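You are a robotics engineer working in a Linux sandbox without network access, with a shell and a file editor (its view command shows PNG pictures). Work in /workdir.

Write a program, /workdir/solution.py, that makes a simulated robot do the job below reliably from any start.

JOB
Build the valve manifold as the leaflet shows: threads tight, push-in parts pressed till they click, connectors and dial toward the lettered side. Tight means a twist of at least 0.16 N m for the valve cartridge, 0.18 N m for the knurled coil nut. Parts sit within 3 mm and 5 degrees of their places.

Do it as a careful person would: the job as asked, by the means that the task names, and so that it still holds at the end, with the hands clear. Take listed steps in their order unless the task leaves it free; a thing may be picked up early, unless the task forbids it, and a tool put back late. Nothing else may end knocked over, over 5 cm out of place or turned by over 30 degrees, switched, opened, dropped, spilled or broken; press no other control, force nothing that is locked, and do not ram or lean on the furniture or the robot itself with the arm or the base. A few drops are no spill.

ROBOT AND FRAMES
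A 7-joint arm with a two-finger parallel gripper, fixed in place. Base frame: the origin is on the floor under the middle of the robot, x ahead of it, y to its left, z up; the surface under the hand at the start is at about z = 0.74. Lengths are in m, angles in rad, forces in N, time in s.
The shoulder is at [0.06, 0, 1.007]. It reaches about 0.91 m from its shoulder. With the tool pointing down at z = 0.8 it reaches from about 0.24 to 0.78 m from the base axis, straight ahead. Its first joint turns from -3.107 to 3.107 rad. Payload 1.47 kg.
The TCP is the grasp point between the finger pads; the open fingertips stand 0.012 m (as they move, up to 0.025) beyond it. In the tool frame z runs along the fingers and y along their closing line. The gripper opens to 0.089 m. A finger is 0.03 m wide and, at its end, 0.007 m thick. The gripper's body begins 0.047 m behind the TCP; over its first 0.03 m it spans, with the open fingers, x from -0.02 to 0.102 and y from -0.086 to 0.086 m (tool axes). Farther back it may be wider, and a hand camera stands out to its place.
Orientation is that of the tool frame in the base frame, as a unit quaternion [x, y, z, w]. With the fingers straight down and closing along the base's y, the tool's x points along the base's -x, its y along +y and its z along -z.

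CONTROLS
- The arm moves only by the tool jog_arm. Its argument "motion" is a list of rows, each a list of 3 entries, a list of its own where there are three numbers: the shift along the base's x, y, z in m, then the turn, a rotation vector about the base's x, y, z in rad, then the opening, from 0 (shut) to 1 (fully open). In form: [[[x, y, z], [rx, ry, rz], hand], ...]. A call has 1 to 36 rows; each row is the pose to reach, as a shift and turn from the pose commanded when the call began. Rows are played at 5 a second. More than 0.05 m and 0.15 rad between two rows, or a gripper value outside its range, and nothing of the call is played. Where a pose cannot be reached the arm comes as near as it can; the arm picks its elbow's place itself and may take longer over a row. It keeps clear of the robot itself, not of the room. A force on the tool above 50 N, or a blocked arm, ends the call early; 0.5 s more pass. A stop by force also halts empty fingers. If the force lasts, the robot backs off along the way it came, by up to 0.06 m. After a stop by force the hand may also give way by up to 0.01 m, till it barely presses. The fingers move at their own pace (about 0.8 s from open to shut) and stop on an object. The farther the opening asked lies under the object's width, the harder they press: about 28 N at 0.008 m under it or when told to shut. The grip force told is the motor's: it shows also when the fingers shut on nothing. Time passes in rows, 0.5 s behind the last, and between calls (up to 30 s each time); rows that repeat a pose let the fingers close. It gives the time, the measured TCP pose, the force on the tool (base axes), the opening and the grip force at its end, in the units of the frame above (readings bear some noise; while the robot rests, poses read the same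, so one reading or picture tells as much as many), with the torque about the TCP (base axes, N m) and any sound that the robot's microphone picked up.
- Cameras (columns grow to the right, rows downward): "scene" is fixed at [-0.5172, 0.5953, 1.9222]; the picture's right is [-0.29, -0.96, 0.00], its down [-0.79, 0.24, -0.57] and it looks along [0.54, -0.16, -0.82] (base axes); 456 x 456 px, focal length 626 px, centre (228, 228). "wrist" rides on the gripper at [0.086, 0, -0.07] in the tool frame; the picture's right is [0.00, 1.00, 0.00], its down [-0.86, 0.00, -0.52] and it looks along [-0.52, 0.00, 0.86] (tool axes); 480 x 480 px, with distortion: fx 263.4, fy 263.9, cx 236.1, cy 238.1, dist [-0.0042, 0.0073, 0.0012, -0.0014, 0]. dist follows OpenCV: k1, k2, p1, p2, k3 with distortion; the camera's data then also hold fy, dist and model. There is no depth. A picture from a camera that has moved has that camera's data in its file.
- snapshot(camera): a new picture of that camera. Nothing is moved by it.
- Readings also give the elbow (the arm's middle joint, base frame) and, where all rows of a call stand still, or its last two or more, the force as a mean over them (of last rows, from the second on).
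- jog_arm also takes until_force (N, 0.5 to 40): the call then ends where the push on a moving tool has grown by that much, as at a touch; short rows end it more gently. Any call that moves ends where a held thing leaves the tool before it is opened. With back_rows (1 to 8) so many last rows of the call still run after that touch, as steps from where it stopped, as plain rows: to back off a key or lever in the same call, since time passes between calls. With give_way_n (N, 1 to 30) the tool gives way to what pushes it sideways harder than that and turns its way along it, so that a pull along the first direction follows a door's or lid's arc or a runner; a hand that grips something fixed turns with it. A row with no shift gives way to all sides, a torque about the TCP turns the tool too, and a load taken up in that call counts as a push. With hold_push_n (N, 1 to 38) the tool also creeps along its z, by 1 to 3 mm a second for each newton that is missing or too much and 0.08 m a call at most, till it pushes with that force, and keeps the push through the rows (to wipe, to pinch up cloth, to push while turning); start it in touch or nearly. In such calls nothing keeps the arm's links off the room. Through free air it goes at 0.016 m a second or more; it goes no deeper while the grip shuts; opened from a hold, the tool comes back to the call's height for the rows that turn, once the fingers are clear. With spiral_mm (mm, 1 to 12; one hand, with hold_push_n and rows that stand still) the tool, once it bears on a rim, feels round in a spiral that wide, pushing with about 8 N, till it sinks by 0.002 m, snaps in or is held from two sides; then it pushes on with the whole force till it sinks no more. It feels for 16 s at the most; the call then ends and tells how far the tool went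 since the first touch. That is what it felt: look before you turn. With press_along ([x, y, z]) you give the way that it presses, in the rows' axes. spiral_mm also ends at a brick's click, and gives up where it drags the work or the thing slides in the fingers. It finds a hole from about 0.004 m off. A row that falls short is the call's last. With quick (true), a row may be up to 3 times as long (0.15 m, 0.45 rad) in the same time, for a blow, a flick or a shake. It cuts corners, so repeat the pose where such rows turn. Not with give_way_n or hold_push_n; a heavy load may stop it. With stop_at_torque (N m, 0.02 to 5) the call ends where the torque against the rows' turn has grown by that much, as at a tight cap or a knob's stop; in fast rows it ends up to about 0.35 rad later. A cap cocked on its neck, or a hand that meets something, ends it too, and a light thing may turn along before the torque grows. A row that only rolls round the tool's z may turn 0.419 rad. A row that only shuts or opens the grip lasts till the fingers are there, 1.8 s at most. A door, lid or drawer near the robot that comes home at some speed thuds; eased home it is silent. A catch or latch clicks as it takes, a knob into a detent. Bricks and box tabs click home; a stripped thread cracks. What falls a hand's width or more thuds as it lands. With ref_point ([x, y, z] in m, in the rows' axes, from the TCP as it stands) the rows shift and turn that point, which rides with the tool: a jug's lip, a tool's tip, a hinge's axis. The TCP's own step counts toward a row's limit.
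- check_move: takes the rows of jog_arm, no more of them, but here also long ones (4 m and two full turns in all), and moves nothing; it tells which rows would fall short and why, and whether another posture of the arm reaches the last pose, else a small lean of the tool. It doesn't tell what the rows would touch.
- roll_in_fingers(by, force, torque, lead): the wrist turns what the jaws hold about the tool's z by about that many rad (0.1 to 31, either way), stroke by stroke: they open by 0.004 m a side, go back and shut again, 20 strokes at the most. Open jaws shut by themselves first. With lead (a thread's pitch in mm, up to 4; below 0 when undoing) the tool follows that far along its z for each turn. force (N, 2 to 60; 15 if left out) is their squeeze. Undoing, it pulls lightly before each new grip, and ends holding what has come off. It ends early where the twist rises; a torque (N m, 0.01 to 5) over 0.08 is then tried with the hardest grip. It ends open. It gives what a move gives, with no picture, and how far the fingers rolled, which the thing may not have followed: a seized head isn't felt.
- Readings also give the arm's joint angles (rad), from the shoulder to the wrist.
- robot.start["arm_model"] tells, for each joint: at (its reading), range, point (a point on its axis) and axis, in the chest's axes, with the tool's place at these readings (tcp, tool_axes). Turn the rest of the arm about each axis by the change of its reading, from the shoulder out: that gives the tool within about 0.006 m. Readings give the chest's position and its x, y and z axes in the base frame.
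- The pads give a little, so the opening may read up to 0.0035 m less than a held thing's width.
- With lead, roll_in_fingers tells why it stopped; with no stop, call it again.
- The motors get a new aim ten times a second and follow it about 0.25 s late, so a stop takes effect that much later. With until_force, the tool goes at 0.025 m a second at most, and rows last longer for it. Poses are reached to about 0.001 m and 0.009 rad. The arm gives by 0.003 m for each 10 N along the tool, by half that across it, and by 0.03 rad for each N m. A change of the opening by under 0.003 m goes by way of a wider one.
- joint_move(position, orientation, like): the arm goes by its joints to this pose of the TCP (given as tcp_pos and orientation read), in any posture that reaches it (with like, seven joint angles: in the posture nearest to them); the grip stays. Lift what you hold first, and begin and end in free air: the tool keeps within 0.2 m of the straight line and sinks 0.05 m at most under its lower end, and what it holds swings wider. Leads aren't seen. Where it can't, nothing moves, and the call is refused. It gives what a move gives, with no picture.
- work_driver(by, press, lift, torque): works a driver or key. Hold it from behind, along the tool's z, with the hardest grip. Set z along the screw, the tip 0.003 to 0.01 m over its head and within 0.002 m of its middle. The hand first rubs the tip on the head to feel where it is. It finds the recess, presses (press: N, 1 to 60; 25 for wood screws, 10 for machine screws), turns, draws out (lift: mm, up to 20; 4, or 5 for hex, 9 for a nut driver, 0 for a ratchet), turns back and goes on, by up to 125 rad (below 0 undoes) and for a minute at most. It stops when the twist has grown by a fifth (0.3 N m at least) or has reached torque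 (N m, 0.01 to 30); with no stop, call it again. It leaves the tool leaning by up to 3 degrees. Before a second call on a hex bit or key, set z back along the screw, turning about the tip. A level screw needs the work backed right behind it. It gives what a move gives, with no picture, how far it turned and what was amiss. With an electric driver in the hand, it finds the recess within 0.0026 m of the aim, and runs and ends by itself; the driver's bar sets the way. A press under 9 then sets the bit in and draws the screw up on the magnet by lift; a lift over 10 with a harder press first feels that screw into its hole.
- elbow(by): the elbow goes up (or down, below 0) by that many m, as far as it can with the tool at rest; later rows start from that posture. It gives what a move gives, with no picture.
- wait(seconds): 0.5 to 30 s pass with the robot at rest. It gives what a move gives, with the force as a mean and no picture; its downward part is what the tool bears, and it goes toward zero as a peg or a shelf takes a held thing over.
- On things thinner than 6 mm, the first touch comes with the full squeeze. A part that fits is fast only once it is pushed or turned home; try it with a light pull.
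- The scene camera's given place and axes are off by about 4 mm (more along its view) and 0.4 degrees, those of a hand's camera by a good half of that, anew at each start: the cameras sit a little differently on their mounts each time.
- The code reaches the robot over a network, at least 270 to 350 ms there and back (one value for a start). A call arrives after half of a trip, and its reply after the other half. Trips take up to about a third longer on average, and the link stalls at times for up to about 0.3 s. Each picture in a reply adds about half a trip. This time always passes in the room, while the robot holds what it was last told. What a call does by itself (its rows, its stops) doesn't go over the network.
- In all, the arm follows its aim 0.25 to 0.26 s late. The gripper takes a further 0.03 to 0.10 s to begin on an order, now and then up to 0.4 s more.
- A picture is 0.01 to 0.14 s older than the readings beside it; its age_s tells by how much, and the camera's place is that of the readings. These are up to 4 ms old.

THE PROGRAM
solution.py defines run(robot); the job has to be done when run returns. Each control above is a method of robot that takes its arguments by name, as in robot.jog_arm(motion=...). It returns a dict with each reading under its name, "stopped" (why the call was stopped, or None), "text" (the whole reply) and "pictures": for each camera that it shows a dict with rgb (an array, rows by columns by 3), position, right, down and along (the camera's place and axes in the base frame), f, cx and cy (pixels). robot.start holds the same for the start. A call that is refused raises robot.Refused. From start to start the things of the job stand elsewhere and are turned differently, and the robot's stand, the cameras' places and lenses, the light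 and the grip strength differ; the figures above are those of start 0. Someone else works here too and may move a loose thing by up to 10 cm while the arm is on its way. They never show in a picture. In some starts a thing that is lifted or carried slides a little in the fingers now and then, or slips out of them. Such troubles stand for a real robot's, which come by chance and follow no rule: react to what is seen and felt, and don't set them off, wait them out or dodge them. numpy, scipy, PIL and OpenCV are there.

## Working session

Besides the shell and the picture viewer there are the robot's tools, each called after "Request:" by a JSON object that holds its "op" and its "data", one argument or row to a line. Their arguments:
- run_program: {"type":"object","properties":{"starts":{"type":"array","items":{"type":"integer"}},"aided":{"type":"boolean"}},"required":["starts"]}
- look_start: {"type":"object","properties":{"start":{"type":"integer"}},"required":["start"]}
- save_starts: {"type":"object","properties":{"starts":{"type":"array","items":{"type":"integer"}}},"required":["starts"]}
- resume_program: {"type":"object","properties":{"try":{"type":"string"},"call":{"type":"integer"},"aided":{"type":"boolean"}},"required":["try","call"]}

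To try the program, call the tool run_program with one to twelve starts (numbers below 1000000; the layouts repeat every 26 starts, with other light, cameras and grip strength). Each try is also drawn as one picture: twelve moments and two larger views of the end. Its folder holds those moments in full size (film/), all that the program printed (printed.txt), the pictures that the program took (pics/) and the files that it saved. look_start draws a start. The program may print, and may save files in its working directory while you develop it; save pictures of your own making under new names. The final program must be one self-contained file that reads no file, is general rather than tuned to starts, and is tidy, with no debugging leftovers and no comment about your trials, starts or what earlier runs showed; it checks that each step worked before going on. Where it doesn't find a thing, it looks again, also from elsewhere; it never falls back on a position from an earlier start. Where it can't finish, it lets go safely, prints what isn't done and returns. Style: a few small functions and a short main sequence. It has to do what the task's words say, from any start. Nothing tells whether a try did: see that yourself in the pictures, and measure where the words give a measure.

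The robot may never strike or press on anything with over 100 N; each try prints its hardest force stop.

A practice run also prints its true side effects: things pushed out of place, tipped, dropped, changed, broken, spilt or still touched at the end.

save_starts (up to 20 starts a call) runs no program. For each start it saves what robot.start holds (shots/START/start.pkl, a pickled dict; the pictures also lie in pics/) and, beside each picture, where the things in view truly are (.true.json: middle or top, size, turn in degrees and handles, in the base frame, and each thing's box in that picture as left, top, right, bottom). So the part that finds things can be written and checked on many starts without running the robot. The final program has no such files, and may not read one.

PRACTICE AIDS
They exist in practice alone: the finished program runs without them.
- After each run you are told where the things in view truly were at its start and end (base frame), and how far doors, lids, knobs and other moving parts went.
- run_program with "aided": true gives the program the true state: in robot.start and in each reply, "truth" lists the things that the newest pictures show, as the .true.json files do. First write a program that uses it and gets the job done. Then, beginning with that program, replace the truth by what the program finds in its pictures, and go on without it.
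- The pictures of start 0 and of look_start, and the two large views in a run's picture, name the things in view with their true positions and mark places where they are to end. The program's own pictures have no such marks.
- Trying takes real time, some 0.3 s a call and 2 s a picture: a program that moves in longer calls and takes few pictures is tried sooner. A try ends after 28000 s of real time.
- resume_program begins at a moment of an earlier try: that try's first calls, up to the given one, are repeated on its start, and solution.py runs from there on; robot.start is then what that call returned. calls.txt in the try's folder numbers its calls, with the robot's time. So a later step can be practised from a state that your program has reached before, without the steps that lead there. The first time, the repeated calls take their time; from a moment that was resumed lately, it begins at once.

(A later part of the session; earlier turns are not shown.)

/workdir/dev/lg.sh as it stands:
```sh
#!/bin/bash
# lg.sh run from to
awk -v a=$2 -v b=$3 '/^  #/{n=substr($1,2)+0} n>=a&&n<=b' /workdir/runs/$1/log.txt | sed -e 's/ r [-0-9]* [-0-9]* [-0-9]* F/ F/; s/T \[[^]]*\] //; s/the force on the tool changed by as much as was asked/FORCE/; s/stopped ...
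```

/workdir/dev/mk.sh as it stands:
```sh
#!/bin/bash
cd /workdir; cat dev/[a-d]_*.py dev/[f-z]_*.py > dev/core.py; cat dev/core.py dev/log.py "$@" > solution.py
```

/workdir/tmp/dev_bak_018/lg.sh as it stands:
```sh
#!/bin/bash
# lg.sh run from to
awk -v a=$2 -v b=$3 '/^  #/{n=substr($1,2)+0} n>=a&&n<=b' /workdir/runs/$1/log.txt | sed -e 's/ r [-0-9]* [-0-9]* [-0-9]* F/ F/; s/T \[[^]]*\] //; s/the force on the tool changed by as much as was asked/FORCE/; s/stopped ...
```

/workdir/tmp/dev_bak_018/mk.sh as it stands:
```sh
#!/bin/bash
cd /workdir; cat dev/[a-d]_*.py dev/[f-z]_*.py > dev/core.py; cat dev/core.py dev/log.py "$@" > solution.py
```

```bash
cd /workdir; cat dev/c_view.py dev/d_sight.py
```

```text
# ---------------------------------------------------------------- pictures

class View:
    """A picture freed of distortion, with its camera's place corrected by the mount's error."""

    def __init__(self, picture, mount=np.zeros(6)):
        self.lens = np.array([[picture["f"], 0, picture["cx"]],
                              [0, picture.get("fy", picture["f"]), picture["cy"]], [0, 0, 1]])
        height, width = picture["rgb"].shape[:2]
        maps = cv2.initUndistortRectifyMap(self.lens, np.array(picture.get("dist", np.zeros(5))), None,
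                                           self.lens, (width, height), cv2.CV_32F)
        self.rgb = cv2.remap(picture["rgb"], *maps, cv2.INTER_CUBIC, borderMode=cv2.BORDER_REPLICATE).astype(np.float32)
        axes = np.transpose([picture["right"], picture["down"], picture["along"]])
        self.told = pose(picture["position"], Rotation.from_matrix(axes).as_matrix())
        self.remount(mount)

    def remount(self, mount):
        self.frame = self.told @ pose(mount[:3], spin(mount[3:]))
        self.eye = self.frame[:3, 3]
        self.matrix = self.frame[:3, :3] @ self.lens.T

    def pixels(self, points):
        rays = (points - self.eye) @ self.matrix
        return rays[..., :2] / np.maximum(rays[..., 2:], 1e-3)

    def on_plane(self, pixels, height):
        pixels = np.asarray(pixels, float)
        rays = np.concatenate([pixels, np.ones_like(pixels[..., :1])], -1) @ np.linalg.inv(self.matrix)
        return self.eye + rays * (height - self.eye[2]) / rays[..., 2:]

    def sample(self, image, points):
        """The image's values at a two-dimensional array of points in space."""
        pixels = self.pixels(points).astype(np.float32)
        return cv2.remap(image, pixels[..., 0], pixels[..., 1], cv2.INTER_LINEAR)


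def grid(frame, xs, ys):
    x, y = np.meshgrid(xs, ys)
    return apply(frame, np.dstack([x, y, 0 * x]))


# ---------------------------------------------------------------- the block

def dark_spots(view):
    """Middles of the round dark spots of about a bore's size at the height of the block's top."""
    span = np.arange(-0.4, 0.4, 0.001)
    points = grid(pose(view.on_plane((240, 160), DECK)), span, span)
    grey = view.sample(view.rgb[..., 1], points)
    around = cv2.morphologyEx(grey, cv2.MORPH_CLOSE, np.ones((25, 25), np.uint8))
    _, _, stats, middles = cv2.connectedComponentsWithStats((grey < 0.75 * around).astype(np.uint8))
    return np.array([points[round(v), round(u), :2] for (_, _, w, h, area), (u, v) in zip(stats, middles)
                     if 8 <= min(w, h) and max(w, h) <= min(25, 1.4 * min(w, h)) and area > 0.5 * w * h])


def match_bores(spots):
    """The block's pose if its pattern of bores is among these spots."""
    best, found = 5.5, None
    spots, bores = spots.reshape(-1, 2) @ [1, 1j], BORES[:, :2] @ [1, 1j]
    for a, b in itertools.permutations(spots, 2):
        for i, j in ((0, 4), (5, 7), (1, 3)):
            turn = (b - a) / (bores[j] - bores[i])
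            if abs(abs(turn) - 1) < 0.04:
                origin = a - turn * bores[i]
                misses = np.abs((origin + turn * bores)[:, None] - spots).min(1)
                score = np.clip(1.5 - misses / 0.004, 0, 1).sum()
                if score > best:
                    best, found = score, flat_pose(origin.real, origin.imag, DECK, np.angle(turn))
    return found


def bore_rims(view, block, bores, reach):
    """For each bore in sight, the pixels at which the picture turns from dark to light around it."""
    turns = np.linspace(0, 2 * np.pi, 36, endpoint=False)
    spokes = np.c_[np.cos(turns), np.sin(turns), 0 * turns]
    rims = []
    for index in bores:
        x, y, radius = BORES[index]
        radii = radius + np.linspace(-reach, reach, 41)
        points = apply(block, [x, y, 0] + spokes[:, None] * radii[:, None])
        pixels = view.pixels(points)
        if pixels.min() > 2 and pixels[..., 0].max() < 477 and pixels[..., 1].max() < 275:
            rise = np.gradient(cv2.GaussianBlur(view.sample(view.rgb[..., 1], points), (9, 1), 2), axis=1)
            rims.append((view, index, pixels[np.arange(len(turns)), rise.argmax(1)]))
    return rims


def rim_misses(rims, block):
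    """How far, in mm, the rims' pixels lie from the bores of a block at this pose."""
    misses = [np.linalg.norm(view.on_plane(pixels, DECK) - apply(block, [*BORES[index, :2], 0]), axis=1)
              - BORES[index, 2] for view, index, pixels in rims]
    return 1000 * np.concatenate([miss - 0.8 * np.median(miss) for miss in misses])    # glare narrows a bore


def calibrate(views, block):
    """Finds the block's pose and the hand camera's mounting error from views from several sides."""
    def misses(values):
        for view in views:
            view.remount(values[3:])
        return np.r_[rim_misses(rims, flat_pose(*values[:2], DECK, values[2])), values[3:] * 100]

    values = np.r_[block[:2, 3], yaw_of(block), np.zeros(6)]
    seen = [match_bores(dark_spots(view)) for view in views]
    rims = [rim for view, at in zip(views, seen) if at is not None for rim in bore_rims(view, at, range(8), 0.003)]
    for _ in range(2):
        values = least_squares(misses, values, loss="soft_l1", f_scale=0.2, x_scale=1e-3).x
        error = np.median(np.abs(misses(values)))
        block = flat_pose(*values[:2], DECK, values[2])
        rims = [rim for view in views for rim in bore_rims(view, block, range(8), 0.0015)]
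    return block, values[3:], error


def edge_offsets(view, block, reach):
    """How far out the edge of the block's top is seen at points all round it, and how its x, y and yaw bear on that."""
    corners = np.array([(-114, -20, 0), (114, -20, 0), (114, 88, 0), (-114, 88, 0)]) / 1000
    sides = np.roll(corners, -1, axis=0) - corners
    points = np.vstack([corners + share * sides for share in np.linspace(0.06, 0.94, 40)])
    normals = np.tile(np.cross(sides, UP) / np.linalg.norm(sides, axis=1)[:, None], (40, 1))
    offsets = np.linspace(-reach, reach, 61)
    red = view.sample(view.rgb[..., 0], apply(block, points[:, None] + normals[:, None] * offsets[:, None]))
    return (offsets[np.gradient(cv2.GaussianBlur(red, (13, 1), 3), axis=1).argmin(1)],
            np.c_[normals[:, :2], np.cross(points, normals)[:, 2]])


def follow_edges(view, block, usual):
    """The block's pose near this one at which its edges have their usual offsets, or None if there is none."""
    for reach in (0.01, 0.004, 0.0025):
        offsets, effects = edge_offsets(view, block, reach)
        fit = least_squares(lambda values: effects @ values + usual - offsets, np.zeros(3), loss="cauchy",
                            f_scale=reach / 8, x_scale=1e-3, gtol=None)
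        block = block @ flat_pose(*fit.x[:2], 0, fit.x[2])
    return block if (np.abs(fit.fun) < 0.0006).reshape(-1, 2).mean(0).min() > 0.45 else None

# ---------------------------------------------------------------- finding things

# Each colour as a mixture of (share, three means, three spreads) of a pixel's
# log red/green, log blue/green and log green, taken relative to the bench around it.
COLOURS = {
    BLUE: [(0.87, 0.00, 0.00, 0.00, 0.021, 0.015, 0.09), (0.10, -0.01, 0.00, -0.41, 0.034, 0.022, 0.20),
           (0.03, -0.02, 0.01, -0.85, 0.050, 0.035, 0.30)],
    RED: [(0.64, 1.18, -0.24, -0.50, 0.110, 0.040, 0.18), (0.36, 0.98, -0.15, -0.72, 0.210, 0.060, 0.40)],
    GREEN: [(0.70, -0.40, -0.59, 0.18, 0.130, 0.110, 0.12), (0.30, -0.63, -0.51, -0.65, 0.180, 0.130, 0.35)],
    BRASS: [(0.42, 0.30, -0.65, 0.01, 0.050, 0.150, 0.42), (0.39, 0.44, -1.10, 0.14, 0.040, 0.170, 0.35),
            (0.19, 0.13, -0.41, -0.41, 0.060, 0.140, 0.20)],
    GAUZE: [(0.58, 0.25, -0.43, -0.91, 0.090, 0.160, 0.30), (0.42, 0.59, -1.24, -1.33, 0.100, 0.340, 0.37)],
    BLACK: [(0.60, 0.19, -0.16, -0.65, 0.032, 0.025, 0.28), (0.40, 0.07, -0.07, -1.25, 0.090, 0.080, 0.43)],
    GREY: [(0.56, 0.19, -0.17, 0.18, 0.028, 0.021, 0.22), (0.26, 0.13, -0.13, -0.30, 0.035, 0.028, 0.25),
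           (0.18, 0.04, -0.06, -0.70, 0.044, 0.033, 0.28)],
    STEEL: [(0.58, 0.19, -0.17, 0.30, 0.040, 0.030, 0.35), (0.24, 0.09, -0.10, -0.53, 0.057, 0.043, 0.46),
            (0.18, 0.00, -0.02, -0.41, 0.043, 0.028, 0.17)],
    CREAM: [(0.70, 0.24, -0.22, 0.69, 0.025, 0.018, 0.18), (0.30, 0.20, -0.19, 0.20, 0.040, 0.030, 0.35)],
    BAND: [(0.74, -0.26, 0.36, -0.81, 0.100, 0.085, 0.39), (0.26, -0.03, 0.08, -1.03, 0.100, 0.100, 0.42)],
    ORANGE: [(0.59, 0.29, -0.27, -0.35, 0.047, 0.049, 0.34), (0.41, 0.43, -0.44, -0.28, 0.061, 0.120, 0.29)],
}
# Fronts that the outline does not tell: the turn in doubt, the colours of the mark and of what is around it,
# the shade in which they differ, and by how much at least.
FRONTS = {"gauge": (np.pi, CREAM, BLACK, 2, 0.4), "connector": (np.pi / 2, ORANGE, GREY, 0, 0.04)}
FURNITURE = ("block", "rack", "leaflet")
PARTS = tuple(kind for kind in SHAPES if kind not in FURNITURE)


def log_shades(rgb):
    """Log red/green, log blue/green and log green of each pixel."""
    red, green, blue = np.log(np.maximum(cv2.GaussianBlur(rgb, (0, 0), 0.5), 0) + 8).transpose(2, 0, 1)
    return np.dstack([red - green, blue - green, green])


def bench_pixels(shades):
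    return (shades[..., 0] < -0.2) & (shades[..., 1] > 0.03) & (shades[..., 2] > 3.7)


def colour_shades(rgb):
    """The shades of each pixel, less those of the bench around it."""
    shades = log_shades(rgb)
    bench = bench_pixels(shades)
    if bench.mean() < 0.01:
        raise Trouble("the bench is not in sight")
    bench &= (np.abs(shades - np.median(shades[bench], 0)) < (0.09, 0.06, 0.6)).all(2)
    sums = cv2.resize(np.dstack([shades, bench]) * bench[..., None], (60, 60), interpolation=cv2.INTER_AREA)
    sums = cv2.GaussianBlur(sums, (0, 0), 3) + 0.01 * sums.mean((0, 1))
    return shades - cv2.resize(sums[..., :3] / sums[..., 3:], shades.shape[1::-1])


def colour_evidence(shades):
    """How strongly each pixel speaks for each colour, from 0 to 100."""
    layers = []
    for mixture in map(np.float32, COLOURS.values()):
        density = sum(part[0] / part[4:].prod() * np.exp(np.square(shades - part[1:4]) @ (-0.5 / part[4:] ** 2))
                      for part in mixture)
        layers.append(np.minimum(20 * np.log1p(density), 100).astype(np.int8))
    return np.dstack(layers)


def draw(canvas, rays, label, corner=0, step=1):
    """Fills the outline of these rays, which are points times a view's matrix."""
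    rays = rays[rays[:, 2] > 0.01]
    if len(rays):
        outline = ((rays[:, :2] / rays[:, 2:] - corner) * (16 / step)).astype(np.int32)
        cv2.fillConvexPoly(canvas, cv2.convexHull(outline), label, shift=4)


class Sight(View):
    """A view with the evidence for each colour, wherever the hand is not in the way."""

    def __init__(self, picture, reply, mount):
        super().__init__(picture, mount)
        self.shades = colour_shades(self.rgb)
        self.evidence = colour_evidence(self.shades)
        hand = np.zeros(self.rgb.shape[:2], np.uint8)
        for corners in apply(tool_pose(reply), box_corners(hand_boxes(reply["opening"])[:7])):
            draw(hand, (corners - self.eye) @ self.matrix, 1)
        self.evidence[cv2.dilate(hand, np.ones((7, 7))) > 0] = 0

    def kept_to(self, outline):
        """This sight, without all that is not seen against the bench with this outline."""
        inside = np.zeros(self.rgb.shape[:2], np.uint8)
        draw(inside, (outline - self.eye) @ self.matrix, 1)
        self.evidence[inside == 0] = 0
        return self


def bench_outline(sights, known):
    """Points along the edge of the bench, as far as these sights show it near the robot or it is known."""
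    span = np.arange(-1.1, 1.1, 0.003)
    points = grid(pose(SHOULDER * [1, 1, 0] + UP * BENCH), span, span)
    blue = np.any([sight.sample(cv2.erode(sight.evidence[..., BLUE].astype(np.uint8), np.ones((3, 3))), points) > 90
                   for sight in sights], axis=0)
    _, labels, stats, _ = cv2.connectedComponentsWithStats(blue.astype(np.uint8))
    points = np.vstack([known, points[labels == 1 + stats[1:, cv2.CC_STAT_AREA].argmax()]])
    corners = points[ConvexHull(points[:, :2]).vertices]
    return np.linspace(corners, np.roll(corners, -1, axis=0), 50, endpoint=False).reshape(-1, 3)


class Patch:
    """A cut-out of a sight around a point. It tells how well a thing would fit in there among the known others."""

    def __init__(self, sight, others, point=None, radius=None):
        self.sight, size = sight, np.array(sight.rgb.shape[1::-1])
        self.corner, end, self.step = 0 * size, size, 1
        if point is not None:
            pixels = sight.pixels(box_corners([(point - radius, point + radius)])[0])
            self.corner, end = np.clip([pixels.min(0), pixels.max(0)], 0, size).astype(int)
            self.step = 1 + (end - self.corner).max() // 170
        evidence = sight.evidence[self.corner[1]:end[1]:self.step, self.corner[0]:end[0]:self.step].copy()
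        self.seen = evidence.any(2)
        self.index = len(COLOURS) * np.arange(self.seen.size).reshape(self.seen.shape)
        known = np.full(self.seen.shape, -1, np.int8)
        for other in others if self.seen.any() else ():
            labels = self.render(other)
            if labels.any():
                known = np.where(labels, np.maximum(known, evidence.take(self.index + labels)), known)
                if point is not None and other.hides(point, sight.eye):
                    self.seen &= labels == 0
        self.covered = known >= 0
        self.gain = (evidence - np.where(self.covered, known, evidence[..., BLUE])[..., None]) * self.seen[..., None]
        self.gain[..., BLUE] = 0

    def render(self, thing):
        """The thing's colour at each pixel."""
        canvas, shape, rotation = np.zeros(self.seen.shape, np.uint8), thing.shape, thing.frame[:3, :3]
        eye = (self.sight.eye - thing.frame[:3, 3]) @ rotation
        matrix = rotation.T @ self.sight.matrix
        for index in np.argsort(-np.square(shape.middles - eye).sum(1)):
            colour, corners, *marks = shape.solids[index]
            draw(canvas, (corners - eye) @ matrix, colour, self.corner, self.step)
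            for colour, corners in marks:
                flat = np.ptp(corners, axis=0).argmin()
                if (eye - corners[0])[flat] * (corners[0] - shape.middles[index])[flat] > 0:
                    draw(canvas, (corners - eye) @ matrix, colour, self.corner, self.step)
        return canvas


def patches_at(sights, others, point, radius):
    return [patch for patch in (Patch(sight, others, point, radius) for sight in sights) if patch.seen.any()]


def score(thing, patches):
    return sum(patch.gain.take(patch.index + patch.render(thing)).sum() * patch.step ** 2 for patch in patches)


def quality(thing, patches):
    """The mean gain over the thing's pixels: above 30 or so where it is there, below 0 where it is not."""
    area = sum(np.count_nonzero(patch.render(thing) * patch.seen) * patch.step ** 2 for patch in patches)
    return score(thing, patches) / max(area, 40)


def settle(thing, patches, step, last_step):
    """Shifts and turns the thing to where the patches show it best; gives its score too."""
    best = score(thing, patches)
    while step >= last_step:
        before = best
        for move in np.vstack([np.eye(3), -np.eye(3)]) @ spin(-UP * yaw_of(thing.frame)) * step:
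            trial = thing.nudged(move * [1, 1, 0], 1.5 * move[2] / thing.shape.radius)
            if (value := score(trial, patches)) > best:
                best, thing = value, trial
        step /= 1 if best > before else 2
    return best, thing


def refit(thing, sights, others, step=0.002):
    """The thing where these sights show it best, or None if they do not show it about there."""
    patches = patches_at(sights, others, thing.middle, thing.shape.radius + 2 * step)
    thing = settle(thing, patches, step, 0.0002)[1]
    return thing if quality(thing, patches) > 22 else None


def faced(thing, sights):
    """The thing, turned about its own axis if that brings its dial or stripe to where the sights show it."""
    def contrast(trial, sight):
        labels, shade = Patch(sight, []).render(trial) * sight.evidence.any(2), sight.shades[..., channel]
        return (shade[labels == mark] - np.median(shade[labels == ground]) - least).sum() if ground in labels else 0

    if thing is None or thing.kind not in FRONTS:
        return thing
    turn, mark, ground, channel, least = FRONTS[thing.kind]
    return max(thing, Thing(thing.kind, thing.frame @ flat_pose(0, 0, 0, turn)),
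               key=lambda trial: sum(contrast(trial, sight) for sight in sights))


def identify(sight, pixel, sights, others, kinds, level):
    """The thing of one of these kinds that best explains what is seen around this pixel, if any does."""
    def first(pairs, count):
        return sorted(pairs, key=lambda pair: -pair[0])[:count]

    point, radius = sight.on_plane(pixel, level + 0.015), 1.3 * max(SHAPES[kind].radius for kind in kinds) + 0.005
    patches, guesses = patches_at([sight], others, point, radius), []
    for kind in kinds:
        for rest in SHAPES[kind].rests:
            place = sight.on_plane(pixel, min(resting(kind, rest, 0, 0, 0, level).middle[2], level + 0.025))
            thing = resting(kind, rest, *place[:2], 0, level)
            turned = [thing.nudged(0, yaw) for yaw in np.arange(12) * np.pi / 6]
            guesses += first([(score(thing, patches), thing) for thing in turned], 2)
    guesses = [settle(thing, patches, thing.shape.radius / 5, thing.shape.radius / 11)
               for _, thing in first(guesses, 30)]
    patches = patches_at(sights, others, point, radius)
    guesses = [settle(thing, patches, thing.shape.radius / 8, 0.001)
               for _, thing in first([(score(thing, patches), thing) for _, thing in guesses], 8)]
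    _, thing = max(guesses, key=lambda guess: guess[0] * (1 if guess[1].upright else 0.95))
    return refit(thing, sights, others, thing.shape.radius / 12)


def blobs(sight, known, least, support):
    """The spots of some least area on the support that no known thing accounts for, as (pixels, middle pixel)."""
    patch, taken = Patch(sight, known), Patch(sight, [thing for thing in known if thing is not support]).covered
    if support:
        taken |= patch.render(support) == 0
    pitch = (sight.eye[2] - BENCH) / sight.lens[0, 0]
    strange = (patch.gain > 35).any(2) & (cv2.dilate(taken.astype(np.uint8), np.ones((5, 5))) == 0)
    strange = cv2.morphologyEx(strange.astype(np.uint8), cv2.MORPH_CLOSE, np.ones((3, 3)))
    strange = cv2.morphologyEx(strange, cv2.MORPH_OPEN, np.ones((1 + round(0.004 / pitch),) * 2))
    _, _, stats, middles = cv2.connectedComponentsWithStats(strange)
    return [(area, pixel) for area, pixel in zip(stats[1:, cv2.CC_STAT_AREA], middles[1:]) if area * pitch ** 2 > least]


def discover(sights, known, kinds, around, within, least=6e-5, support=None):
    """The things of these kinds that account for the blobs near a place, on the bench or on a support."""
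    found, tried, level = [], [], support.skin()[:, 2].max() if support else BENCH
    for _ in range(3):
        spots = [(*blob, sight) for sight in sights for blob in blobs(sight, known + found, least, support)]
        count = len(found)
        for _, pixel, sight in sorted(spots, key=lambda spot: -spot[0]):
            point = sight.on_plane(pixel, level + 0.015)
            taken = any(distance(sight.pixels(thing.skin()), pixel).min() < 6 for thing in found[count:])
            if distance(point[:2], around[:2]) < within and not taken and all(distance(point, p) > 0.008 for p in tried):
                tried.append(point)
                found += filter(None, [identify(sight, pixel, sights, known + found, kinds, level)])
        if len(found) == count:
            break
    for _ in range(len(found)):
        thing = found.pop(0)
        found += filter(None, [faced(refit(thing, sights, known + found), sights)])
    return found
```

```bash
cd /workdir; dev/mk.sh; python -c "import ast;ast.parse(open('solution.py').read())"
```

```text
(no output)
```

Request:
{"op": "run_program", "data": {
  "starts": [135,146,131,130,132,133],
  "aided": true
}}

```text
start 135: the program ran to its end; ended at 2056 s after 843 calls; force stops 0; side effects: none; picture: runs/023_start135/film.png
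truly, at the start (base frame, m): gauze strainer middle [0.726, -0.072, 0.749], turned -15.0 degrees; solenoid coil middle [0.702, 0.005, 0.76], turned 89.0 degrees; gauze strainer middle [0.675, -0.052, 0.749], turned 12.0 degrees; solenoid coil middle [0.66, -0.163, 0.76], turned -105.0 degrees; steel poppet middle [0.474, 0.021, 0.751], turned -26.0 degrees; steel poppet middle [0.418, 0.441, 0.751], turned -26.0 degrees; valve cartridge middle [0.398, 0.304, 0.778], turned 68.0 degrees; knurled coil nut middle [0.425, -0.173, 0.747], turned 77.0 degrees; coil connector middle [0.518, -0.11, 0.757], turned 171.0 degrees; valve cartridge middle [0.743, 0.191, 0.778], turned 34.0 degrees; knurled coil nut middle [0.756, -0.272, 0.747], turned -21.0 degrees; coil connector middle [0.404, -0.312, 0.757], turned 104.0 degrees; brass bung middle [0.434, 0.511, 0.752], turned 22.0 degrees; brass bung middle [0.663, 0.261, 0.752], turned -56.0 degrees; red dust stopper middle [0.477, 0.471, 0.751], turned 29.0 degrees; red dust stopper middle [0.476, 0.271, 0.751], turned -39.0 degrees
truly, at the end (base frame, m): solenoid coil middle [0.702, 0.005, 0.76], turned 89.0 degrees; solenoid coil middle [0.66, -0.163, 0.76], turned -105.0 degrees; knurled coil nut middle [0.425, -0.173, 0.747], turned 77.0 degrees; coil connector middle [0.518, -0.11, 0.757], turned 171.0 degrees; valve cartridge middle [0.612, 0.082, 0.804], turned 19.0 degrees; coil connector middle [0.404, -0.312, 0.757], turned 104.0 degrees; brass bung middle [0.383, 0.528, 0.752], turned 24.0 degrees; brass bung middle [0.549, 0.035, 0.784], turned -75.0 degrees; red dust stopper middle [0.477, 0.471, 0.751], turned 29.0 degrees; red dust stopper middle [0.476, 0.271, 0.751], turned -39.0 degrees; red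 dust stopper middle [0.453, 0.073, 0.751], turned 174.0 degrees; small pressure gauge middle [0.431, 0.4, 0.773], turned 159.0 degrees; valve parts rack middle [0.555, 0.375, 0.752], turned -90.0 degrees
put down cartridge(0.7435 0.1906 0.778 yaw 97 tilt 0) 110
bung 3 # 279 Trouble: a move fell short.
Trouble: a move fell short.
bung 3 # 329 Trouble: the bung does not go in.
put down bung(0.4346 0.5116 0.752 yaw 63 tilt 0) 329
bung 3 # 373 Trouble: the part does not come with the fingers.
bung 3 # 424 Trouble: the bung does not go in.
put down bung(0.3819 0.5316 0.752 yaw 45 tilt 0) 424
bung 3 # 483 Trouble: the bung does not go in.
put down bung(0.3827 0.5307 0.752 yaw 2 tilt 0) 483
bung 3 # 541 Trouble: the bung does not go in.
put down bung(0.3837 0.5298 0.752 yaw -18 tilt 0) 541
bung 3 # 599 Trouble: the bung does not go in.
put down bung(0.3832 0.5298 0.752 yaw 53 tilt 0) 599
bung 3 # 658 Trouble: the bung does not go in.
put down bung(0.3833 0.5300 0.752 yaw 46 tilt 0) 658
bung 3 # 717 Trouble: the bung does not go in.
put down bung(0.3830 0.5290 0.752 yaw 47 tilt 0) 717
bung 3 # 776 Trouble: the bung does not go in.
put down bung(0.3834 0.5291 0.752 yaw 59 tilt 0) 776
bung 3 # 835 Trouble: the bung does not go in.
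put down bung(0.3833 0.5292 0.752 yaw 24 tilt 0) 835
Not fitted: bung, bung, stopper, stopper, stopper, coil, coil, nut, nut, connector, connector, gauge
clock 2055.6 calls 843 MB 255 cpu 340

start 146: the program ran to its end; ended at 2337 s after 930 calls; force stops 0; side effects: none; picture: runs/023_start146/film.png
truly, at the start (base frame, m): gauze strainer middle [0.472, 0.248, 0.749], turned 169.0 degrees; solenoid coil middle [0.713, 0.089, 0.76], turned 45.0 degrees; gauze strainer middle [0.639, 0.353, 0.749], turned 155.0 degrees; solenoid coil middle [0.738, 0.309, 0.76], turned -142.0 degrees; steel poppet middle [0.537, 0.572, 0.751], turned -9.0 degrees; steel poppet middle [0.271, 0.508, 0.751], turned 161.0 degrees; valve cartridge middle [0.439, 0.748, 0.778], turned -57.0 degrees; knurled coil nut middle [0.53, 0.269, 0.747], turned -130.0 degrees; coil connector middle [0.42, 0.417, 0.757], turned -28.0 degrees; valve cartridge middle [0.246, 0.469, 0.778], turned 5.0 degrees; knurled coil nut middle [0.632, 0.125, 0.747], turned -86.0 degrees; coil connector middle [0.473, 0.346, 0.757], turned -9.0 degrees; brass bung middle [0.226, 0.556, 0.752], turned -156.0 degrees; brass bung middle [0.091, 0.651, 0.752], turned 2.0 degrees; red dust stopper middle [0.407, 0.685, 0.751], turned -73.0 degrees; red dust stopper middle [0.168, 0.546, 0.751], turned -52.0 degrees
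truly, at the end (base frame, m): solenoid coil middle [0.713, 0.089, 0.76], turned 45.0 degrees; solenoid coil middle [0.738, 0.309, 0.76], turned -142.0 degrees; knurled coil nut middle [0.53, 0.269, 0.747], turned -130.0 degrees; coil connector middle [0.42, 0.417, 0.757], turned -28.0 degrees; knurled coil nut middle [0.632, 0.125, 0.747], turned -86.0 degrees; coil connector middle [0.473, 0.346, 0.757], turned -9.0 degrees; brass bung middle [0.507, 0.414, 0.784], turned 172.0 degrees; brass bung middle [0.094, 0.651, 0.752], turned 3.0 degrees; red dust stopper middle [0.407, 0.685, 0.751], turned -73.0 degrees; red dust stopper middle [0.168, 0.546, 0.751], turned -52.0 degrees; red dust stopper middle [0.299, 0.426, 0.751], turned -33.0 degrees; small pressure gauge middle [0.332, 0.361, 0.773], turned -35.0 degrees; valve parts rack middle [0.269, 0.658, 0.752], turned -45.0 degrees
put down cartridge(0.4387 0.7483 0.778 yaw 123 tilt 0) 162
put down poppet(0.5367 0.5719 0.751 yaw 59 tilt 0) 225
bung 3 # 321 Trouble: a move fell short.
Trouble: a move fell short.
Trouble: a move fell short.
drag bung(0.5076 0.4138 0.794 yaw 46 tilt 180) 347
bung 3 # 391 Trouble: the bung does not go in.
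put down bung(0.0914 0.6515 0.752 yaw 36 tilt 0) 391
bung 3 # 450 Trouble: the bung does not go in.
put down bung(0.0909 0.6511 0.752 yaw 34 tilt 0) 450
drag bung(0.5071 0.4136 0.794 yaw 55 tilt 180) 484
bung 3 # 528 Trouble: the bung does not go in.
put down bung(0.0923 0.6505 0.752 yaw 9 tilt 0) 528
bung 3 # 587 Trouble: the bung does not go in.
put down bung(0.0916 0.6514 0.752 yaw 41 tilt 0) 587
bung 3 # 646 Trouble: the bung does not go in.
put down bung(0.0921 0.6509 0.752 yaw 16 tilt 0) 646
drag bung(0.5068 0.4139 0.794 yaw 12 tilt 180) 680
bung 3 # 724 Trouble: the bung does not go in.
put down bung(0.0926 0.6499 0.752 yaw -9 tilt 0) 724
bung 3 # 783 Trouble: the bung does not go in.
put down bung(0.0929 0.6498 0.752 yaw 35 tilt 0) 783
bung 3 # 842 Trouble: the bung does not go in.
put down bung(0.0944 0.6494 0.752 yaw 62 tilt 0) 842
drag bung(0.5072 0.4143 0.794 yaw 10 tilt 180) 876
bung 3 # 920 Trouble: the bung does not go in.
put down bung(0.0946 0.6506 0.752 yaw 56 tilt 0) 920
Not fitted: bung, bung, stopper, stopper, stopper, coil, coil, nut, nut, connector, connector, gauge
clock 2337.2 calls 929 MB 255 cpu 523

start 131: the program ran to its end; ended at 2314 s after 819 calls; force stops 0; side effects: none; picture: runs/023_start131/film.png
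truly, at the start (base frame, m): gauze strainer middle [0.466, 0.129, 0.749], turned 84.0 degrees; solenoid coil middle [0.473, 0.541, 0.76], turned -84.0 degrees; gauze strainer middle [0.49, 0.166, 0.749], turned -104.0 degrees; solenoid coil middle [0.763, 0.043, 0.76], turned 10.0 degrees; steel poppet middle [0.248, 0.651, 0.751], turned 140.0 degrees; steel poppet middle [0.144, 0.417, 0.751], turned 25.0 degrees; valve cartridge middle [0.294, 0.316, 0.778], turned -19.0 degrees; knurled coil nut middle [0.588, 0.426, 0.747], turned 132.0 degrees; coil connector middle [0.611, 0.093, 0.757], turned -99.0 degrees; valve cartridge middle [0.361, 0.554, 0.778], turned -93.0 degrees; knurled coil nut middle [0.556, 0.268, 0.747], turned 128.0 degrees; coil connector middle [0.76, 0.468, 0.757], turned 125.0 degrees; brass bung middle [0.233, 0.361, 0.752], turned 31.0 degrees; brass bung middle [0.197, 0.465, 0.752], turned -105.0 degrees; red dust stopper middle [0.035, 0.643, 0.751], turned 133.0 degrees; red dust stopper middle [0.291, 0.46, 0.751], turned -138.0 degrees
truly, at the end (base frame, m): solenoid coil middle [0.473, 0.541, 0.76], turned -84.0 degrees; solenoid coil middle [0.763, 0.043, 0.76], turned 10.0 degrees; steel poppet middle [0.468, 0.31, 0.759], turned 137.0 degrees; valve cartridge middle [0.393, 0.475, 0.804], turned 153.0 degrees; coil connector middle [0.611, 0.093, 0.757], turned -99.0 degrees; valve cartridge middle [0.446, 0.421, 0.804], turned 80.0 degrees; knurled coil nut middle [0.556, 0.268, 0.747], turned 128.0 degrees; coil connector middle [0.76, 0.468, 0.757], turned 125.0 degrees; brass bung middle [0.436, 0.343, 0.784], turned 14.0 degrees; brass bung middle [0.236, 0.431, 0.752], turned -147.0 degrees; red dust stopper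 middle [0.035, 0.643, 0.751], turned 133.0 degrees; red dust stopper middle [0.291, 0.46, 0.751], turned -138.0 degrees; red dust stopper middle [0.061, 0.554, 0.751], turned -11.0 degrees; small pressure gauge middle [0.308, 0.639, 0.773], turned 25.0 degrees; machined manifold block middle [0.428, 0.4, 0.761], turned -45.0 degrees; valve parts rack middle [0.198, 0.587, 0.752], turned -45.0 degrees
strainer 5 # 38 Trouble: the part does not come with the fingers.
bung 3 # 281 Trouble: a move fell short.
Trouble: a move fell short.
bung 3 # 325 Trouble: the bung does not go in.
put down bung(0.1977 0.4650 0.752 yaw 173 tilt 0) 325
bung 3 # 375 Trouble: the bung does not go in.
put down bung(0.1978 0.4644 0.752 yaw 56 tilt 0) 375
bung 3 # 425 Trouble: the bung does not go in.
put down bung(0.1975 0.4634 0.752 yaw 42 tilt 0) 425
bung 3 # 475 Trouble: the bung does not go in.
put down bung(0.1979 0.4625 0.752 yaw -11 tilt 0) 475
bung 3 # 525 Trouble: the bung does not go in.
put down bung(0.1987 0.4626 0.752 yaw 76 tilt 0) 525
bung 3 # 575 Trouble: the bung does not go in.
put down bung(0.1979 0.4620 0.752 yaw 9 tilt 0) 575
bung 3 # 625 Trouble: the bung does not go in.
put down bung(0.1980 0.4627 0.752 yaw -19 tilt 0) 625
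bung 3 # 675 Trouble: the bung does not go in.
put down bung(0.1991 0.4626 0.752 yaw 18 tilt 0) 675
bung 3 # 714 Trouble: the part slipped in the fingers.
drag bung(0.4367 0.3431 0.794 yaw 72 tilt 180) 736
drag bung(0.4367 0.3438 0.794 yaw 2 tilt 180) 751
drag bung(0.4366 0.3436 0.794 yaw 67 tilt 180) 766
drag bung(0.4362 0.3434 0.794 yaw 8 tilt 180) 781
drag bung(0.4369 0.3435 0.794 yaw 47 tilt 180) 796
drag bung(0.4368 0.3433 0.794 yaw 9 tilt 180) 811
bung 3 # 818 Trouble: no bung can be taken.
Not fitted: bung, bung, stopper, stopper, stopper, coil, coil, nut, nut, connector, connector, gauge
clock 2314.2 calls 819 MB 256 cpu 838

start 130: the program ran to its end; ended at 4792 s after 1474 calls; force stops 0; side effects: none; picture: runs/023_start130/film.png
truly, at the start (base frame, m): gauze strainer middle [0.45, 0.144, 0.749], turned -8.0 degrees; solenoid coil middle [0.469, 0.493, 0.76], turned 174.0 degrees; gauze strainer middle [0.095, 0.411, 0.749], turned -5.0 degrees; solenoid coil middle [0.274, 0.316, 0.76], turned 63.0 degrees; steel poppet middle [0.009, 0.516, 0.751], turned 146.0 degrees; steel poppet middle [0.182, 0.382, 0.751], turned -1.0 degrees; valve cartridge middle [0.108, 0.768, 0.778], turned -30.0 degrees; knurled coil nut middle [0.618, 0.091, 0.747], turned -61.0 degrees; coil connector middle [0.492, 0.303, 0.757], turned 9.0 degrees; valve cartridge middle [0.231, 0.682, 0.751], turned 128.0 degrees; knurled coil nut middle [0.316, 0.198, 0.747], turned -139.0 degrees; coil connector middle [0.244, 0.227, 0.757], turned -138.0 degrees; brass bung middle [0.172, 0.706, 0.752], turned -110.0 degrees; brass bung middle [-0.071, 0.628, 0.752], turned -120.0 degrees; red dust stopper middle [0.071, 0.514, 0.751], turned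 91.0 degrees; red dust stopper middle [0.055, 0.448, 0.751], turned -68.0 degrees
truly, at the end (base frame, m): solenoid coil middle [0.469, 0.493, 0.76], turned 174.0 degrees; solenoid coil middle [0.274, 0.316, 0.76], turned 63.0 degrees; valve cartridge middle [0.287, 0.51, 0.804], turned -4.0 degrees; knurled coil nut middle [0.618, 0.091, 0.747], turned -61.0 degrees; coil connector middle [0.492, 0.303, 0.757], turned 9.0 degrees; valve cartridge middle [0.341, 0.456, 0.804], turned -152.0 degrees; knurled coil nut middle [0.316, 0.198, 0.747], turned -139.0 degrees; coil connector middle [0.244, 0.227, 0.757], turned -138.0 degrees; brass bung middle [0.331, 0.379, 0.785], turned -19.0 degrees; brass bung middle [0.363, 0.346, 0.785], turned -170.0 degrees; red dust stopper middle [0.071, 0.514, 0.751], turned 91.0 degrees; red dust stopper middle [0.055, 0.448, 0.751], turned -68.0 degrees; red dust stopper middle [0.247, 0.619, 0.751], turned -48.0 degrees; small pressure gauge middle [0.305, 0.605, 0.773], turned -108.0 degrees; machined manifold block middle [0.322, 0.435, 0.761], turned -45.0 degrees; leaflet middle [0.517, 0.669, 0.873], turned -46.0 degrees
3460 0.794 yaw 2 tilt 180) 791
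drag bung(0.3646 0.3458 0.794 yaw 4 tilt 180) 806
drag bung(0.3644 0.3462 0.794 yaw 31 tilt 180) 821
drag bung(0.3645 0.3457 0.794 yaw 25 tilt 180) 836
bung 4 # 843 Trouble: no bung can be taken.
drag bung(0.3641 0.3456 0.794 yaw 42 tilt 180) 866
drag bung(0.3646 0.3459 0.794 yaw 71 tilt 180) 881
drag bung(0.3648 0.3458 0.794 yaw 9 tilt 180) 896
drag bung(0.3644 0.3454 0.794 yaw 41 tilt 180) 911
drag bung(0.3645 0.3459 0.794 yaw 34 tilt 180) 926
drag bung(0.3643 0.3458 0.794 yaw 107 tilt 180) 941
bung 4 # 948 Trouble: no bung can be taken.
drag bung(0.3641 0.3458 0.794 yaw 59 tilt 180) 971
drag bung(0.3645 0.3461 0.794 yaw 43 tilt 180) 986
drag bung(0.3647 0.3459 0.794 yaw 28 tilt 180) 1001
drag bung(0.3646 0.3455 0.794 yaw -10 tilt 180) 1016
drag bung(0.3649 0.3457 0.794 yaw 54 tilt 180) 1031
drag bung(0.3650 0.3455 0.794 yaw 73 tilt 180) 1046
bung 4 # 1053 Trouble: no bung can be taken.
drag bung(0.3648 0.3460 0.794 yaw 51 tilt 180) 1076
drag bung(0.3647 0.3456 0.794 yaw 51 tilt 180) 1091
drag bung(0.3646 0.3455 0.794 yaw 60 tilt 180) 1106
drag bung(0.3646 0.3460 0.794 yaw 62 tilt 180) 1121
drag bung(0.3648 0.3453 0.794 yaw 53 tilt 180) 1136
drag bung(0.3644 0.3454 0.794 yaw 178 tilt 180) 1151
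bung 4 # 1158 Trouble: no bung can be taken.
drag bung(0.3641 0.3458 0.794 yaw 31 tilt 180) 1181
drag bung(0.3645 0.3459 0.794 yaw 30 tilt 180) 1196
drag bung(0.3645 0.3463 0.794 yaw 35 tilt 180) 1211
drag bung(0.3644 0.3460 0.794 yaw 67 tilt 180) 1226
drag bung(0.3648 0.3460 0.794 yaw 30 tilt 180) 1241
drag bung(0.3646 0.3457 0.794 yaw 27 tilt 180) 1256
bung 4 # 1263 Trouble: no bung can be taken.
drag bung(0.3643 0.3459 0.794 yaw 67 tilt 180) 1286
drag bung(0.3645 0.3461 0.794 yaw 102 tilt 180) 1301
drag bung(0.3646 0.3458 0.794 yaw -17 tilt 180) 1316
drag bung(0.3651 0.3457 0.794 yaw 24 tilt 180) 1331
drag bung(0.3647 0.3460 0.794 yaw -14 tilt 180) 1346
drag bung(0.3645 0.3458 0.794 yaw 48 tilt 180) 1361
bung 4 # 1368 Trouble: no bung can be taken.
drag bung(0.3637 0.3461 0.794 yaw 16 tilt 180) 1391
drag bung(0.3645 0.3463 0.794 yaw 64 tilt 180) 1406
drag bung(0.3644 0.3460 0.794 yaw -9 tilt 180) 1421
drag bung(0.3647 0.3462 0.794 yaw -18 tilt 180) 1436
drag bung(0.3641 0.3461 0.794 yaw 8 tilt 180) 1451
drag bung(0.3646 0.3462 0.794 yaw -3 tilt 180) 1466
bung 4 # 1473 Trouble: no bung can be taken.
Not fitted: bung, stopper, stopper, stopper, coil, coil, nut, nut, connector, connector, gauge
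clock 4792.1 calls 1474 MB 255 cpu 5159

start 132: the program ran to its end; ended at 2241 s after 853 calls; force stops 0; side effects: none; picture: runs/023_start132/film.png
truly, at the start (base frame, m): gauze strainer middle [0.552, -0.272, 0.749], turned 109.0 degrees; solenoid coil middle [0.375, -0.094, 0.76], turned 76.0 degrees; gauze strainer middle [0.288, -0.088, 0.749], turned -60.0 degrees; solenoid coil middle [0.602, -0.001, 0.76], turned 36.0 degrees; steel poppet middle [0.574, 0.362, 0.751], turned -52.0 degrees; steel poppet middle [0.62, 0.186, 0.751], turned -105.0 degrees; valve cartridge middle [0.41, 0.111, 0.751], turned -179.0 degrees; knurled coil nut middle [0.452, -0.294, 0.747], turned -7.0 degrees; coil connector middle [0.375, -0.164, 0.757], turned -64.0 degrees; valve cartridge middle [0.369, 0.001, 0.778], turned 57.0 degrees; knurled coil nut middle [0.329, -0.25, 0.747], turned -125.0 degrees; coil connector middle [0.427, -0.172, 0.757], turned 74.0 degrees; brass bung middle [0.351, 0.469, 0.752], turned 87.0 degrees; brass bung middle [0.314, 0.323, 0.752], turned -76.0 degrees; red dust stopper middle [0.607, 0.285, 0.751], turned -165.0 degrees; red dust stopper middle [0.354, 0.148, 0.751], turned 30.0 degrees
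truly, at the end (base frame, m): solenoid coil middle [0.376, -0.094, 0.76], turned 77.0 degrees; solenoid coil middle [0.602, -0.001, 0.76], turned 36.0 degrees; valve cartridge middle [0.513, 0.032, 0.804], turned -88.0 degrees; knurled coil nut middle [0.452, -0.294, 0.747], turned -7.0 degrees; coil connector middle [0.375, -0.164, 0.757], turned -64.0 degrees; valve cartridge middle [0.514, 0.108, 0.804], turned 75.0 degrees; knurled coil nut middle [0.329, -0.25, 0.747], turned -125.0 degrees; coil connector middle [0.427, -0.172, 0.757], turned 74.0 degrees; brass bung middle [0.347, 0.47, 0.752], turned 94.0 degrees; brass bung middle [0.451, -0.016, 0.784], turned -126.0 degrees; red dust stopper middle [0.607, 0.285, 0.751], turned -165.0 degrees; red dust stopper middle [0.354, 0.148, 0.751], turned 30.0 degrees; red dust stopper middle [0.364, 0.505, 0.751], turned 161.0 degrees; small pressure gauge middle [0.552, 0.433, 0.773], turned 12.0 degrees; valve parts rack middle [0.455, 0.325, 0.752], turned -90.0 degrees
put down strainer(0.2873 -0.0880 0.749 yaw 130 tilt 0) 39
put down cartridge(0.4097 0.1112 0.751 yaw -178 tilt 99) 150
put down cartridge(0.5791 -0.2010 0.751 yaw -19 tilt 99) 172
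bung 3 # 308 Trouble: a move fell short.
Trouble: a move fell short.
drag bung(0.4510 -0.0161 0.794 yaw -25 tilt 180) 331
bung 3 # 368 Trouble: the bung does not go in.
put down bung(0.3499 0.4690 0.752 yaw 7 tilt 0) 368
bung 3 # 421 Trouble: the bung does not go in.
put down bung(0.3493 0.4687 0.752 yaw 25 tilt 0) 421
bung 3 # 474 Trouble: the bung does not go in.
put down bung(0.3489 0.4694 0.752 yaw 44 tilt 0) 474
bung 3 # 527 Trouble: the bung does not go in.
put down bung(0.3480 0.4698 0.752 yaw 5 tilt 0) 527
bung 3 # 580 Trouble: the bung does not go in.
put down bung(0.3480 0.4706 0.752 yaw 0 tilt 0) 580
bung 3 # 633 Trouble: the bung does not go in.
put down bung(0.3480 0.4707 0.752 yaw -4 tilt 0) 633
bung 3 # 686 Trouble: the bung does not go in.
put down bung(0.3485 0.4701 0.752 yaw 128 tilt 0) 686
bung 3 # 739 Trouble: the bung does not go in.
put down bung(0.3482 0.4705 0.752 yaw 46 tilt 0) 739
bung 3 # 792 Trouble: the bung does not go in.
put down bung(0.3474 0.4700 0.752 yaw 110 tilt 0) 792
bung 3 # 845 Trouble: the bung does not go in.
put down bung(0.3472 0.4690 0.752 yaw 33 tilt 0) 845
Not fitted: bung, bung, stopper, stopper, stopper, coil, coil, nut, nut, connector, connector, gauge
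clock 2241.1 calls 853 MB 255 cpu 396

start 133: the program ran to its end; ended at 2045 s after 766 calls; force stops 0; side effects: none; picture: runs/023_start133/film.png
truly, at the start (base frame, m): gauze strainer middle [0.529, -0.111, 0.749], turned -64.0 degrees; solenoid coil middle [0.525, -0.187, 0.76], turned -131.0 degrees; gauze strainer middle [0.606, -0.127, 0.749], turned 161.0 degrees; solenoid coil middle [0.602, 0.011, 0.76], turned -71.0 degrees; steel poppet middle [0.352, 0.413, 0.751], turned 154.0 degrees; steel poppet middle [0.546, 0.505, 0.751], turned 26.0 degrees; valve cartridge middle [0.455, 0.612, 0.778], turned -34.0 degrees; knurled coil nut middle [0.383, -0.336, 0.747], turned -141.0 degrees; coil connector middle [0.309, 0.002, 0.757], turned 151.0 degrees; valve cartridge middle [0.382, 0.008, 0.778], turned 110.0 degrees; knurled coil nut middle [0.306, -0.294, 0.747], turned -131.0 degrees; coil connector middle [0.375, -0.181, 0.757], turned 170.0 degrees; brass bung middle [0.564, 0.165, 0.752], turned 10.0 degrees; brass bung middle [0.359, -0.05, 0.752], turned 28.0 degrees; red dust stopper middle [0.535, 0.452, 0.751], turned 5.0 degrees; red dust stopper middle [0.28, 0.203, 0.751], turned 145.0 degrees
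truly, at the end (base frame, m): solenoid coil middle [0.525, -0.187, 0.76], turned -131.0 degrees; solenoid coil middle [0.602, 0.011, 0.76], turned -71.0 degrees; steel poppet middle [0.451, -0.011, 0.759], turned -8.0 degrees; valve cartridge middle [0.513, 0.083, 0.804], turned -74.0 degrees; knurled coil nut middle [0.383, -0.336, 0.747], turned -141.0 degrees; coil connector middle [0.309, 0.002, 0.757], turned 151.0 degrees; valve cartridge middle [0.513, 0.159, 0.804], turned 120.0 degrees; knurled coil nut middle [0.306, -0.294, 0.747], turned -131.0 degrees; coil connector middle [0.375, -0.181, 0.757], turned 170.0 degrees; brass bung middle [0.451, 0.035, 0.784], turned -12.0 degrees; brass bung middle [0.381, -0.09, 0.752], turned 16.0 degrees; red dust stopper middle [0.535, 0.452, 0.751], turned 5.0 degrees; red dust stopper middle [0.28, 0.203, 0.751], turned 145.0 degrees; red dust stopper middle [0.538, 0.377, 0.75], turned -82.0 degrees; small pressure gauge middle [0.369, 0.46, 0.773], turned 1.0 degrees; machined manifold block middle [0.485, 0.081, 0.761], turned -90.0 degrees
survey differs ['connector'] lack []
put down cartridge(0.4545 0.6121 0.778 yaw 142 tilt 0) 135
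bung 3 # 270 Trouble: a move fell short.
Trouble: a move fell short.
drag bung(0.4506 0.0351 0.794 yaw 47 tilt 180) 292
bung 3 # 328 Trouble: the bung does not go in.
put down bung(0.3586 -0.0496 0.752 yaw 63 tilt 0) 328
bung 3 # 378 Trouble: the bung does not go in.
put down bung(0.3584 -0.0488 0.752 yaw 14 tilt 0) 378
bung 3 # 428 Trouble: the bung does not go in.
put down bung(0.3573 -0.0484 0.752 yaw 76 tilt 0) 428
bung 3 # 478 Trouble: the bung does not go in.
put down bung(0.3564 -0.0477 0.752 yaw 64 tilt 0) 478
bung 3 # 528 Trouble: the bung does not go in.
put down bung(0.3554 -0.0465 0.752 yaw 14 tilt 0) 528
bung 3 # 565 Trouble: the part does not come with the fingers.
bung 3 # 609 Trouble: the bung does not go in.
put down bung(0.3836 -0.0934 0.752 yaw 86 tilt 0) 609
bung 3 # 659 Trouble: the bung does not go in.
put down bung(0.3832 -0.0924 0.752 yaw 61 tilt 0) 659
bung 3 # 709 Trouble: the bung does not go in.
put down bung(0.3827 -0.0914 0.752 yaw 9 tilt 0) 709
bung 3 # 759 Trouble: the bung does not go in.
put down bung(0.3828 -0.0909 0.752 yaw 81 tilt 0) 759
Not fitted: bung, bung, stopper, stopper, stopper, coil, coil, nut, nut, connector, connector, gauge
clock 2045.2 calls 766 MB 255 cpu 414
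```

```bash
cd /workdir; dev/lg.sh 023_start135 262 282 330; echo; dev/lg.sh 023_start133 258 272 330
```

```text
  #262  630.6 feel_to<pick<fetch [0.6638, 0.2615, 0.7927] e 0.7 0.1 0.2 F [0.3, 0.3, -0.1] w 0.0209 27.7  
  #263  632.2 travel [0.6636, 0.2595, 0.9288] e 0.5 -1.9 -1.2 F [0.0, 0.0, -0.8] w 0.0209 28.2  
  #264  633.5 travel [0.6095, 0.238, 0.9289] e -1.0 -0.6 -1.1 F [0.6, -0.1, -1.0] w 0.0209 27.7  
  #265  635.1 bend<go<swing<travel [0.538, 0.0809, 0.9315] e 0.1 -0.3 -0.5 F [-0.4, 0.0, -1.4] w 0.0209 27.7  
  #266 picture look<look_over<look_at_block<follow_block
BLOCK moved 0.3 -2.2 -0.67 block(0.5836 0.0805 0.761 yaw -91 tilt 0) 
  #267  636.9 travel [0.5489, 0.0345, 0.9296] e 0.3 -0.3 -0.4 F [-0.6, -0.1, -0.5] w 0.0209 27.8  
  #268  638.3 travel [0.5487, 0.0352, 0.8607] e 0.1 0.4 1.0 F [0.4, -0.4, -0.6] w 0.0209 27.4  
  #269 picture fit
  #270  641.1 feel_to<feel_in<fit [0.549, 0.0351, 0.8247] e 0.4 0.3 1.0 F [0.0, 0.1, -0.8] w 0.0209 28.1  
  #271  642.7 feel_to<feel_in<fit [0.5487, 0.0347, 0.815] e 0.4 0.1 5.1 F [2.1, 0.3, -3.2] w 0.0209 28.1 row 3: FORCE 
  #272  644.5 grip<press_home<fit [0.5487, 0.0347, 0.815] e 0.0 0.0 0.0 F [-0.2, 0.03, 0.12] w 0.0356 0.1  
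  #273  645.9 go<rise<press_home [0.5492, 0.0352, 0.8363] e 0.5 0.5 1.3 F [1.0, 0.5, 0.1] w 0.0356 0.1  
  #274  647.1 go<rise<standing_proud [0.5488, 0.035, 0.8406] e -0.4 -0.2 0.1 F [0.3, -0.2, 0.1] w 0.0356 0.1  
  #275  648.5 grip<standing_proud<press_home [0.5488, 0.035, 0.8404] e 0.0 0.0 -0.2 F [-0.22, -0.16, -0.26] w 0.0002 22.7  
  #276  649.7 go<standing_proud<press_home [0.5494, 0.0352, 0.8353] e 0.3 0.4 -0.2 F [0.6, 0.3, -0.4] w 0.0002 22.6  
  #277  651.6 feel_to<standing_proud<press_home [0.5494, 0.035, 0.8262] e 0.3 0.2 10.7 F [-0.8, -0.1, 0.7] w 0.0002 23.2 row 6: FORCE 
  #278  654.0 push<standing_proud<press_home [0.5494, 0.0348, 0.8208] e 0.0 0.0 0.0 F [-4.03, 0.4, 16.36] w 0.0002 22.0  {'heard': 'snap'}
  #279  655.4 go<rise<standing_proud [0.5434, 0.0344, 0.8377] e -6.0 -0.4 -13.1 F [-0.7, 0.9, 0.3] w 0.0002 23.0  
TROUBLE a move fell short
  #280  656.6 travel [0.5421, 0.0351, 0.9151] e -7.3 0.3 -15.1 F [0.3, 0.0, -0.3] w 0.0002 23.1  
  #281  659.2 bend<go<swing<travel [0.4354, 0.4505, 1.0222] e 0.6 -0.8 0.2 F [0.4, -0.5, 0.1] w 0.0002 22.6  
  #282 picture look<look_over<sweep<search

  #258  637.5 travel [0.4568, 0.0355, 0.9296] e -0.3 0.5 -0.4 F [0.5, -0.1, -2.2] w 0.0207 28.0  
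  #259  639.0 travel [0.4564, 0.036, 0.8589] e -0.7 1.0 -0.5 F [-0.3, 0.3, -0.3] w 0.0207 27.8  
  #260 picture fit
  #261  642.2 feel_to<feel_in<fit [0.4567, 0.035, 0.8232] e -0.4 -0.0 -0.2 F [0.3, 0.6, -0.5] w 0.0207 27.7  
  #262  643.7 feel_to<feel_in<fit [0.4572, 0.0346, 0.8157] e -0.2 -0.5 6.1 F [0.2, -0.7, -3.8] w 0.0207 27.8 row 3: FORCE 
  #263  645.0 grip<press_home<fit [0.457, 0.0345, 0.817] e -0.2 -0.1 1.3 F [0.35, 0.24, -0.77] w 0.0357 0.1  
  #264  646.5 go<rise<press_home [0.4571, 0.0345, 0.8371] e -0.1 -0.1 1.4 F [-0.6, 0.3, 0.5] w 0.0357 0.1  
  #265  647.7 go<rise<standing_proud [0.4573, 0.0348, 0.8404] e 0.2 0.3 -0.1 F [0.8, -0.1, -0.5] w 0.0357 0.1  
  #266  649.2 grip<standing_proud<press_home [0.4573, 0.0348, 0.8403] e 0.0 0.0 -0.1 F [-0.03, -0.13, 0.01] w 0.0 22.9  
  #267  650.4 go<standing_proud<press_home [0.4509, 0.0357, 0.8357] e 0.0 0.7 0.2 F [0.1, -0.4, -0.2] w 0.0 23.0  
  #268  652.3 feel_to<standing_proud<press_home [0.4513, 0.0352, 0.8267] e 0.4 0.2 11.2 F [0.8, 0.1, 0.3] w 0.0 22.8 row 5: FORCE 
  #269  654.8 push<standing_proud<press_home [0.452, 0.0351, 0.8208] e 0.0 0.0 0.0 F [-3.29, -0.74, 16.66] w 0.0 22.4  {'heard': 'snap'}
  #270  656.2 go<rise<standing_proud [0.4458, 0.0359, 0.8394] e -6.2 0.8 -11.4 F [0.4, 0.5, 0.2] w 0.0 23.0  
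TROUBLE a move fell short
  #271  657.5 travel [0.4455, 0.0363, 0.9179] e -6.5 1.2 -12.3 F [0.3, -0.2, -0.5] w 0.0 22.5  
  #272  659.7 bend<go<swing<travel [0.381, 0.4886, 1.022] e -0.8 1.1 0.0 F [-0.3, 0.1, 0.2] w 0.0 23.0  
```

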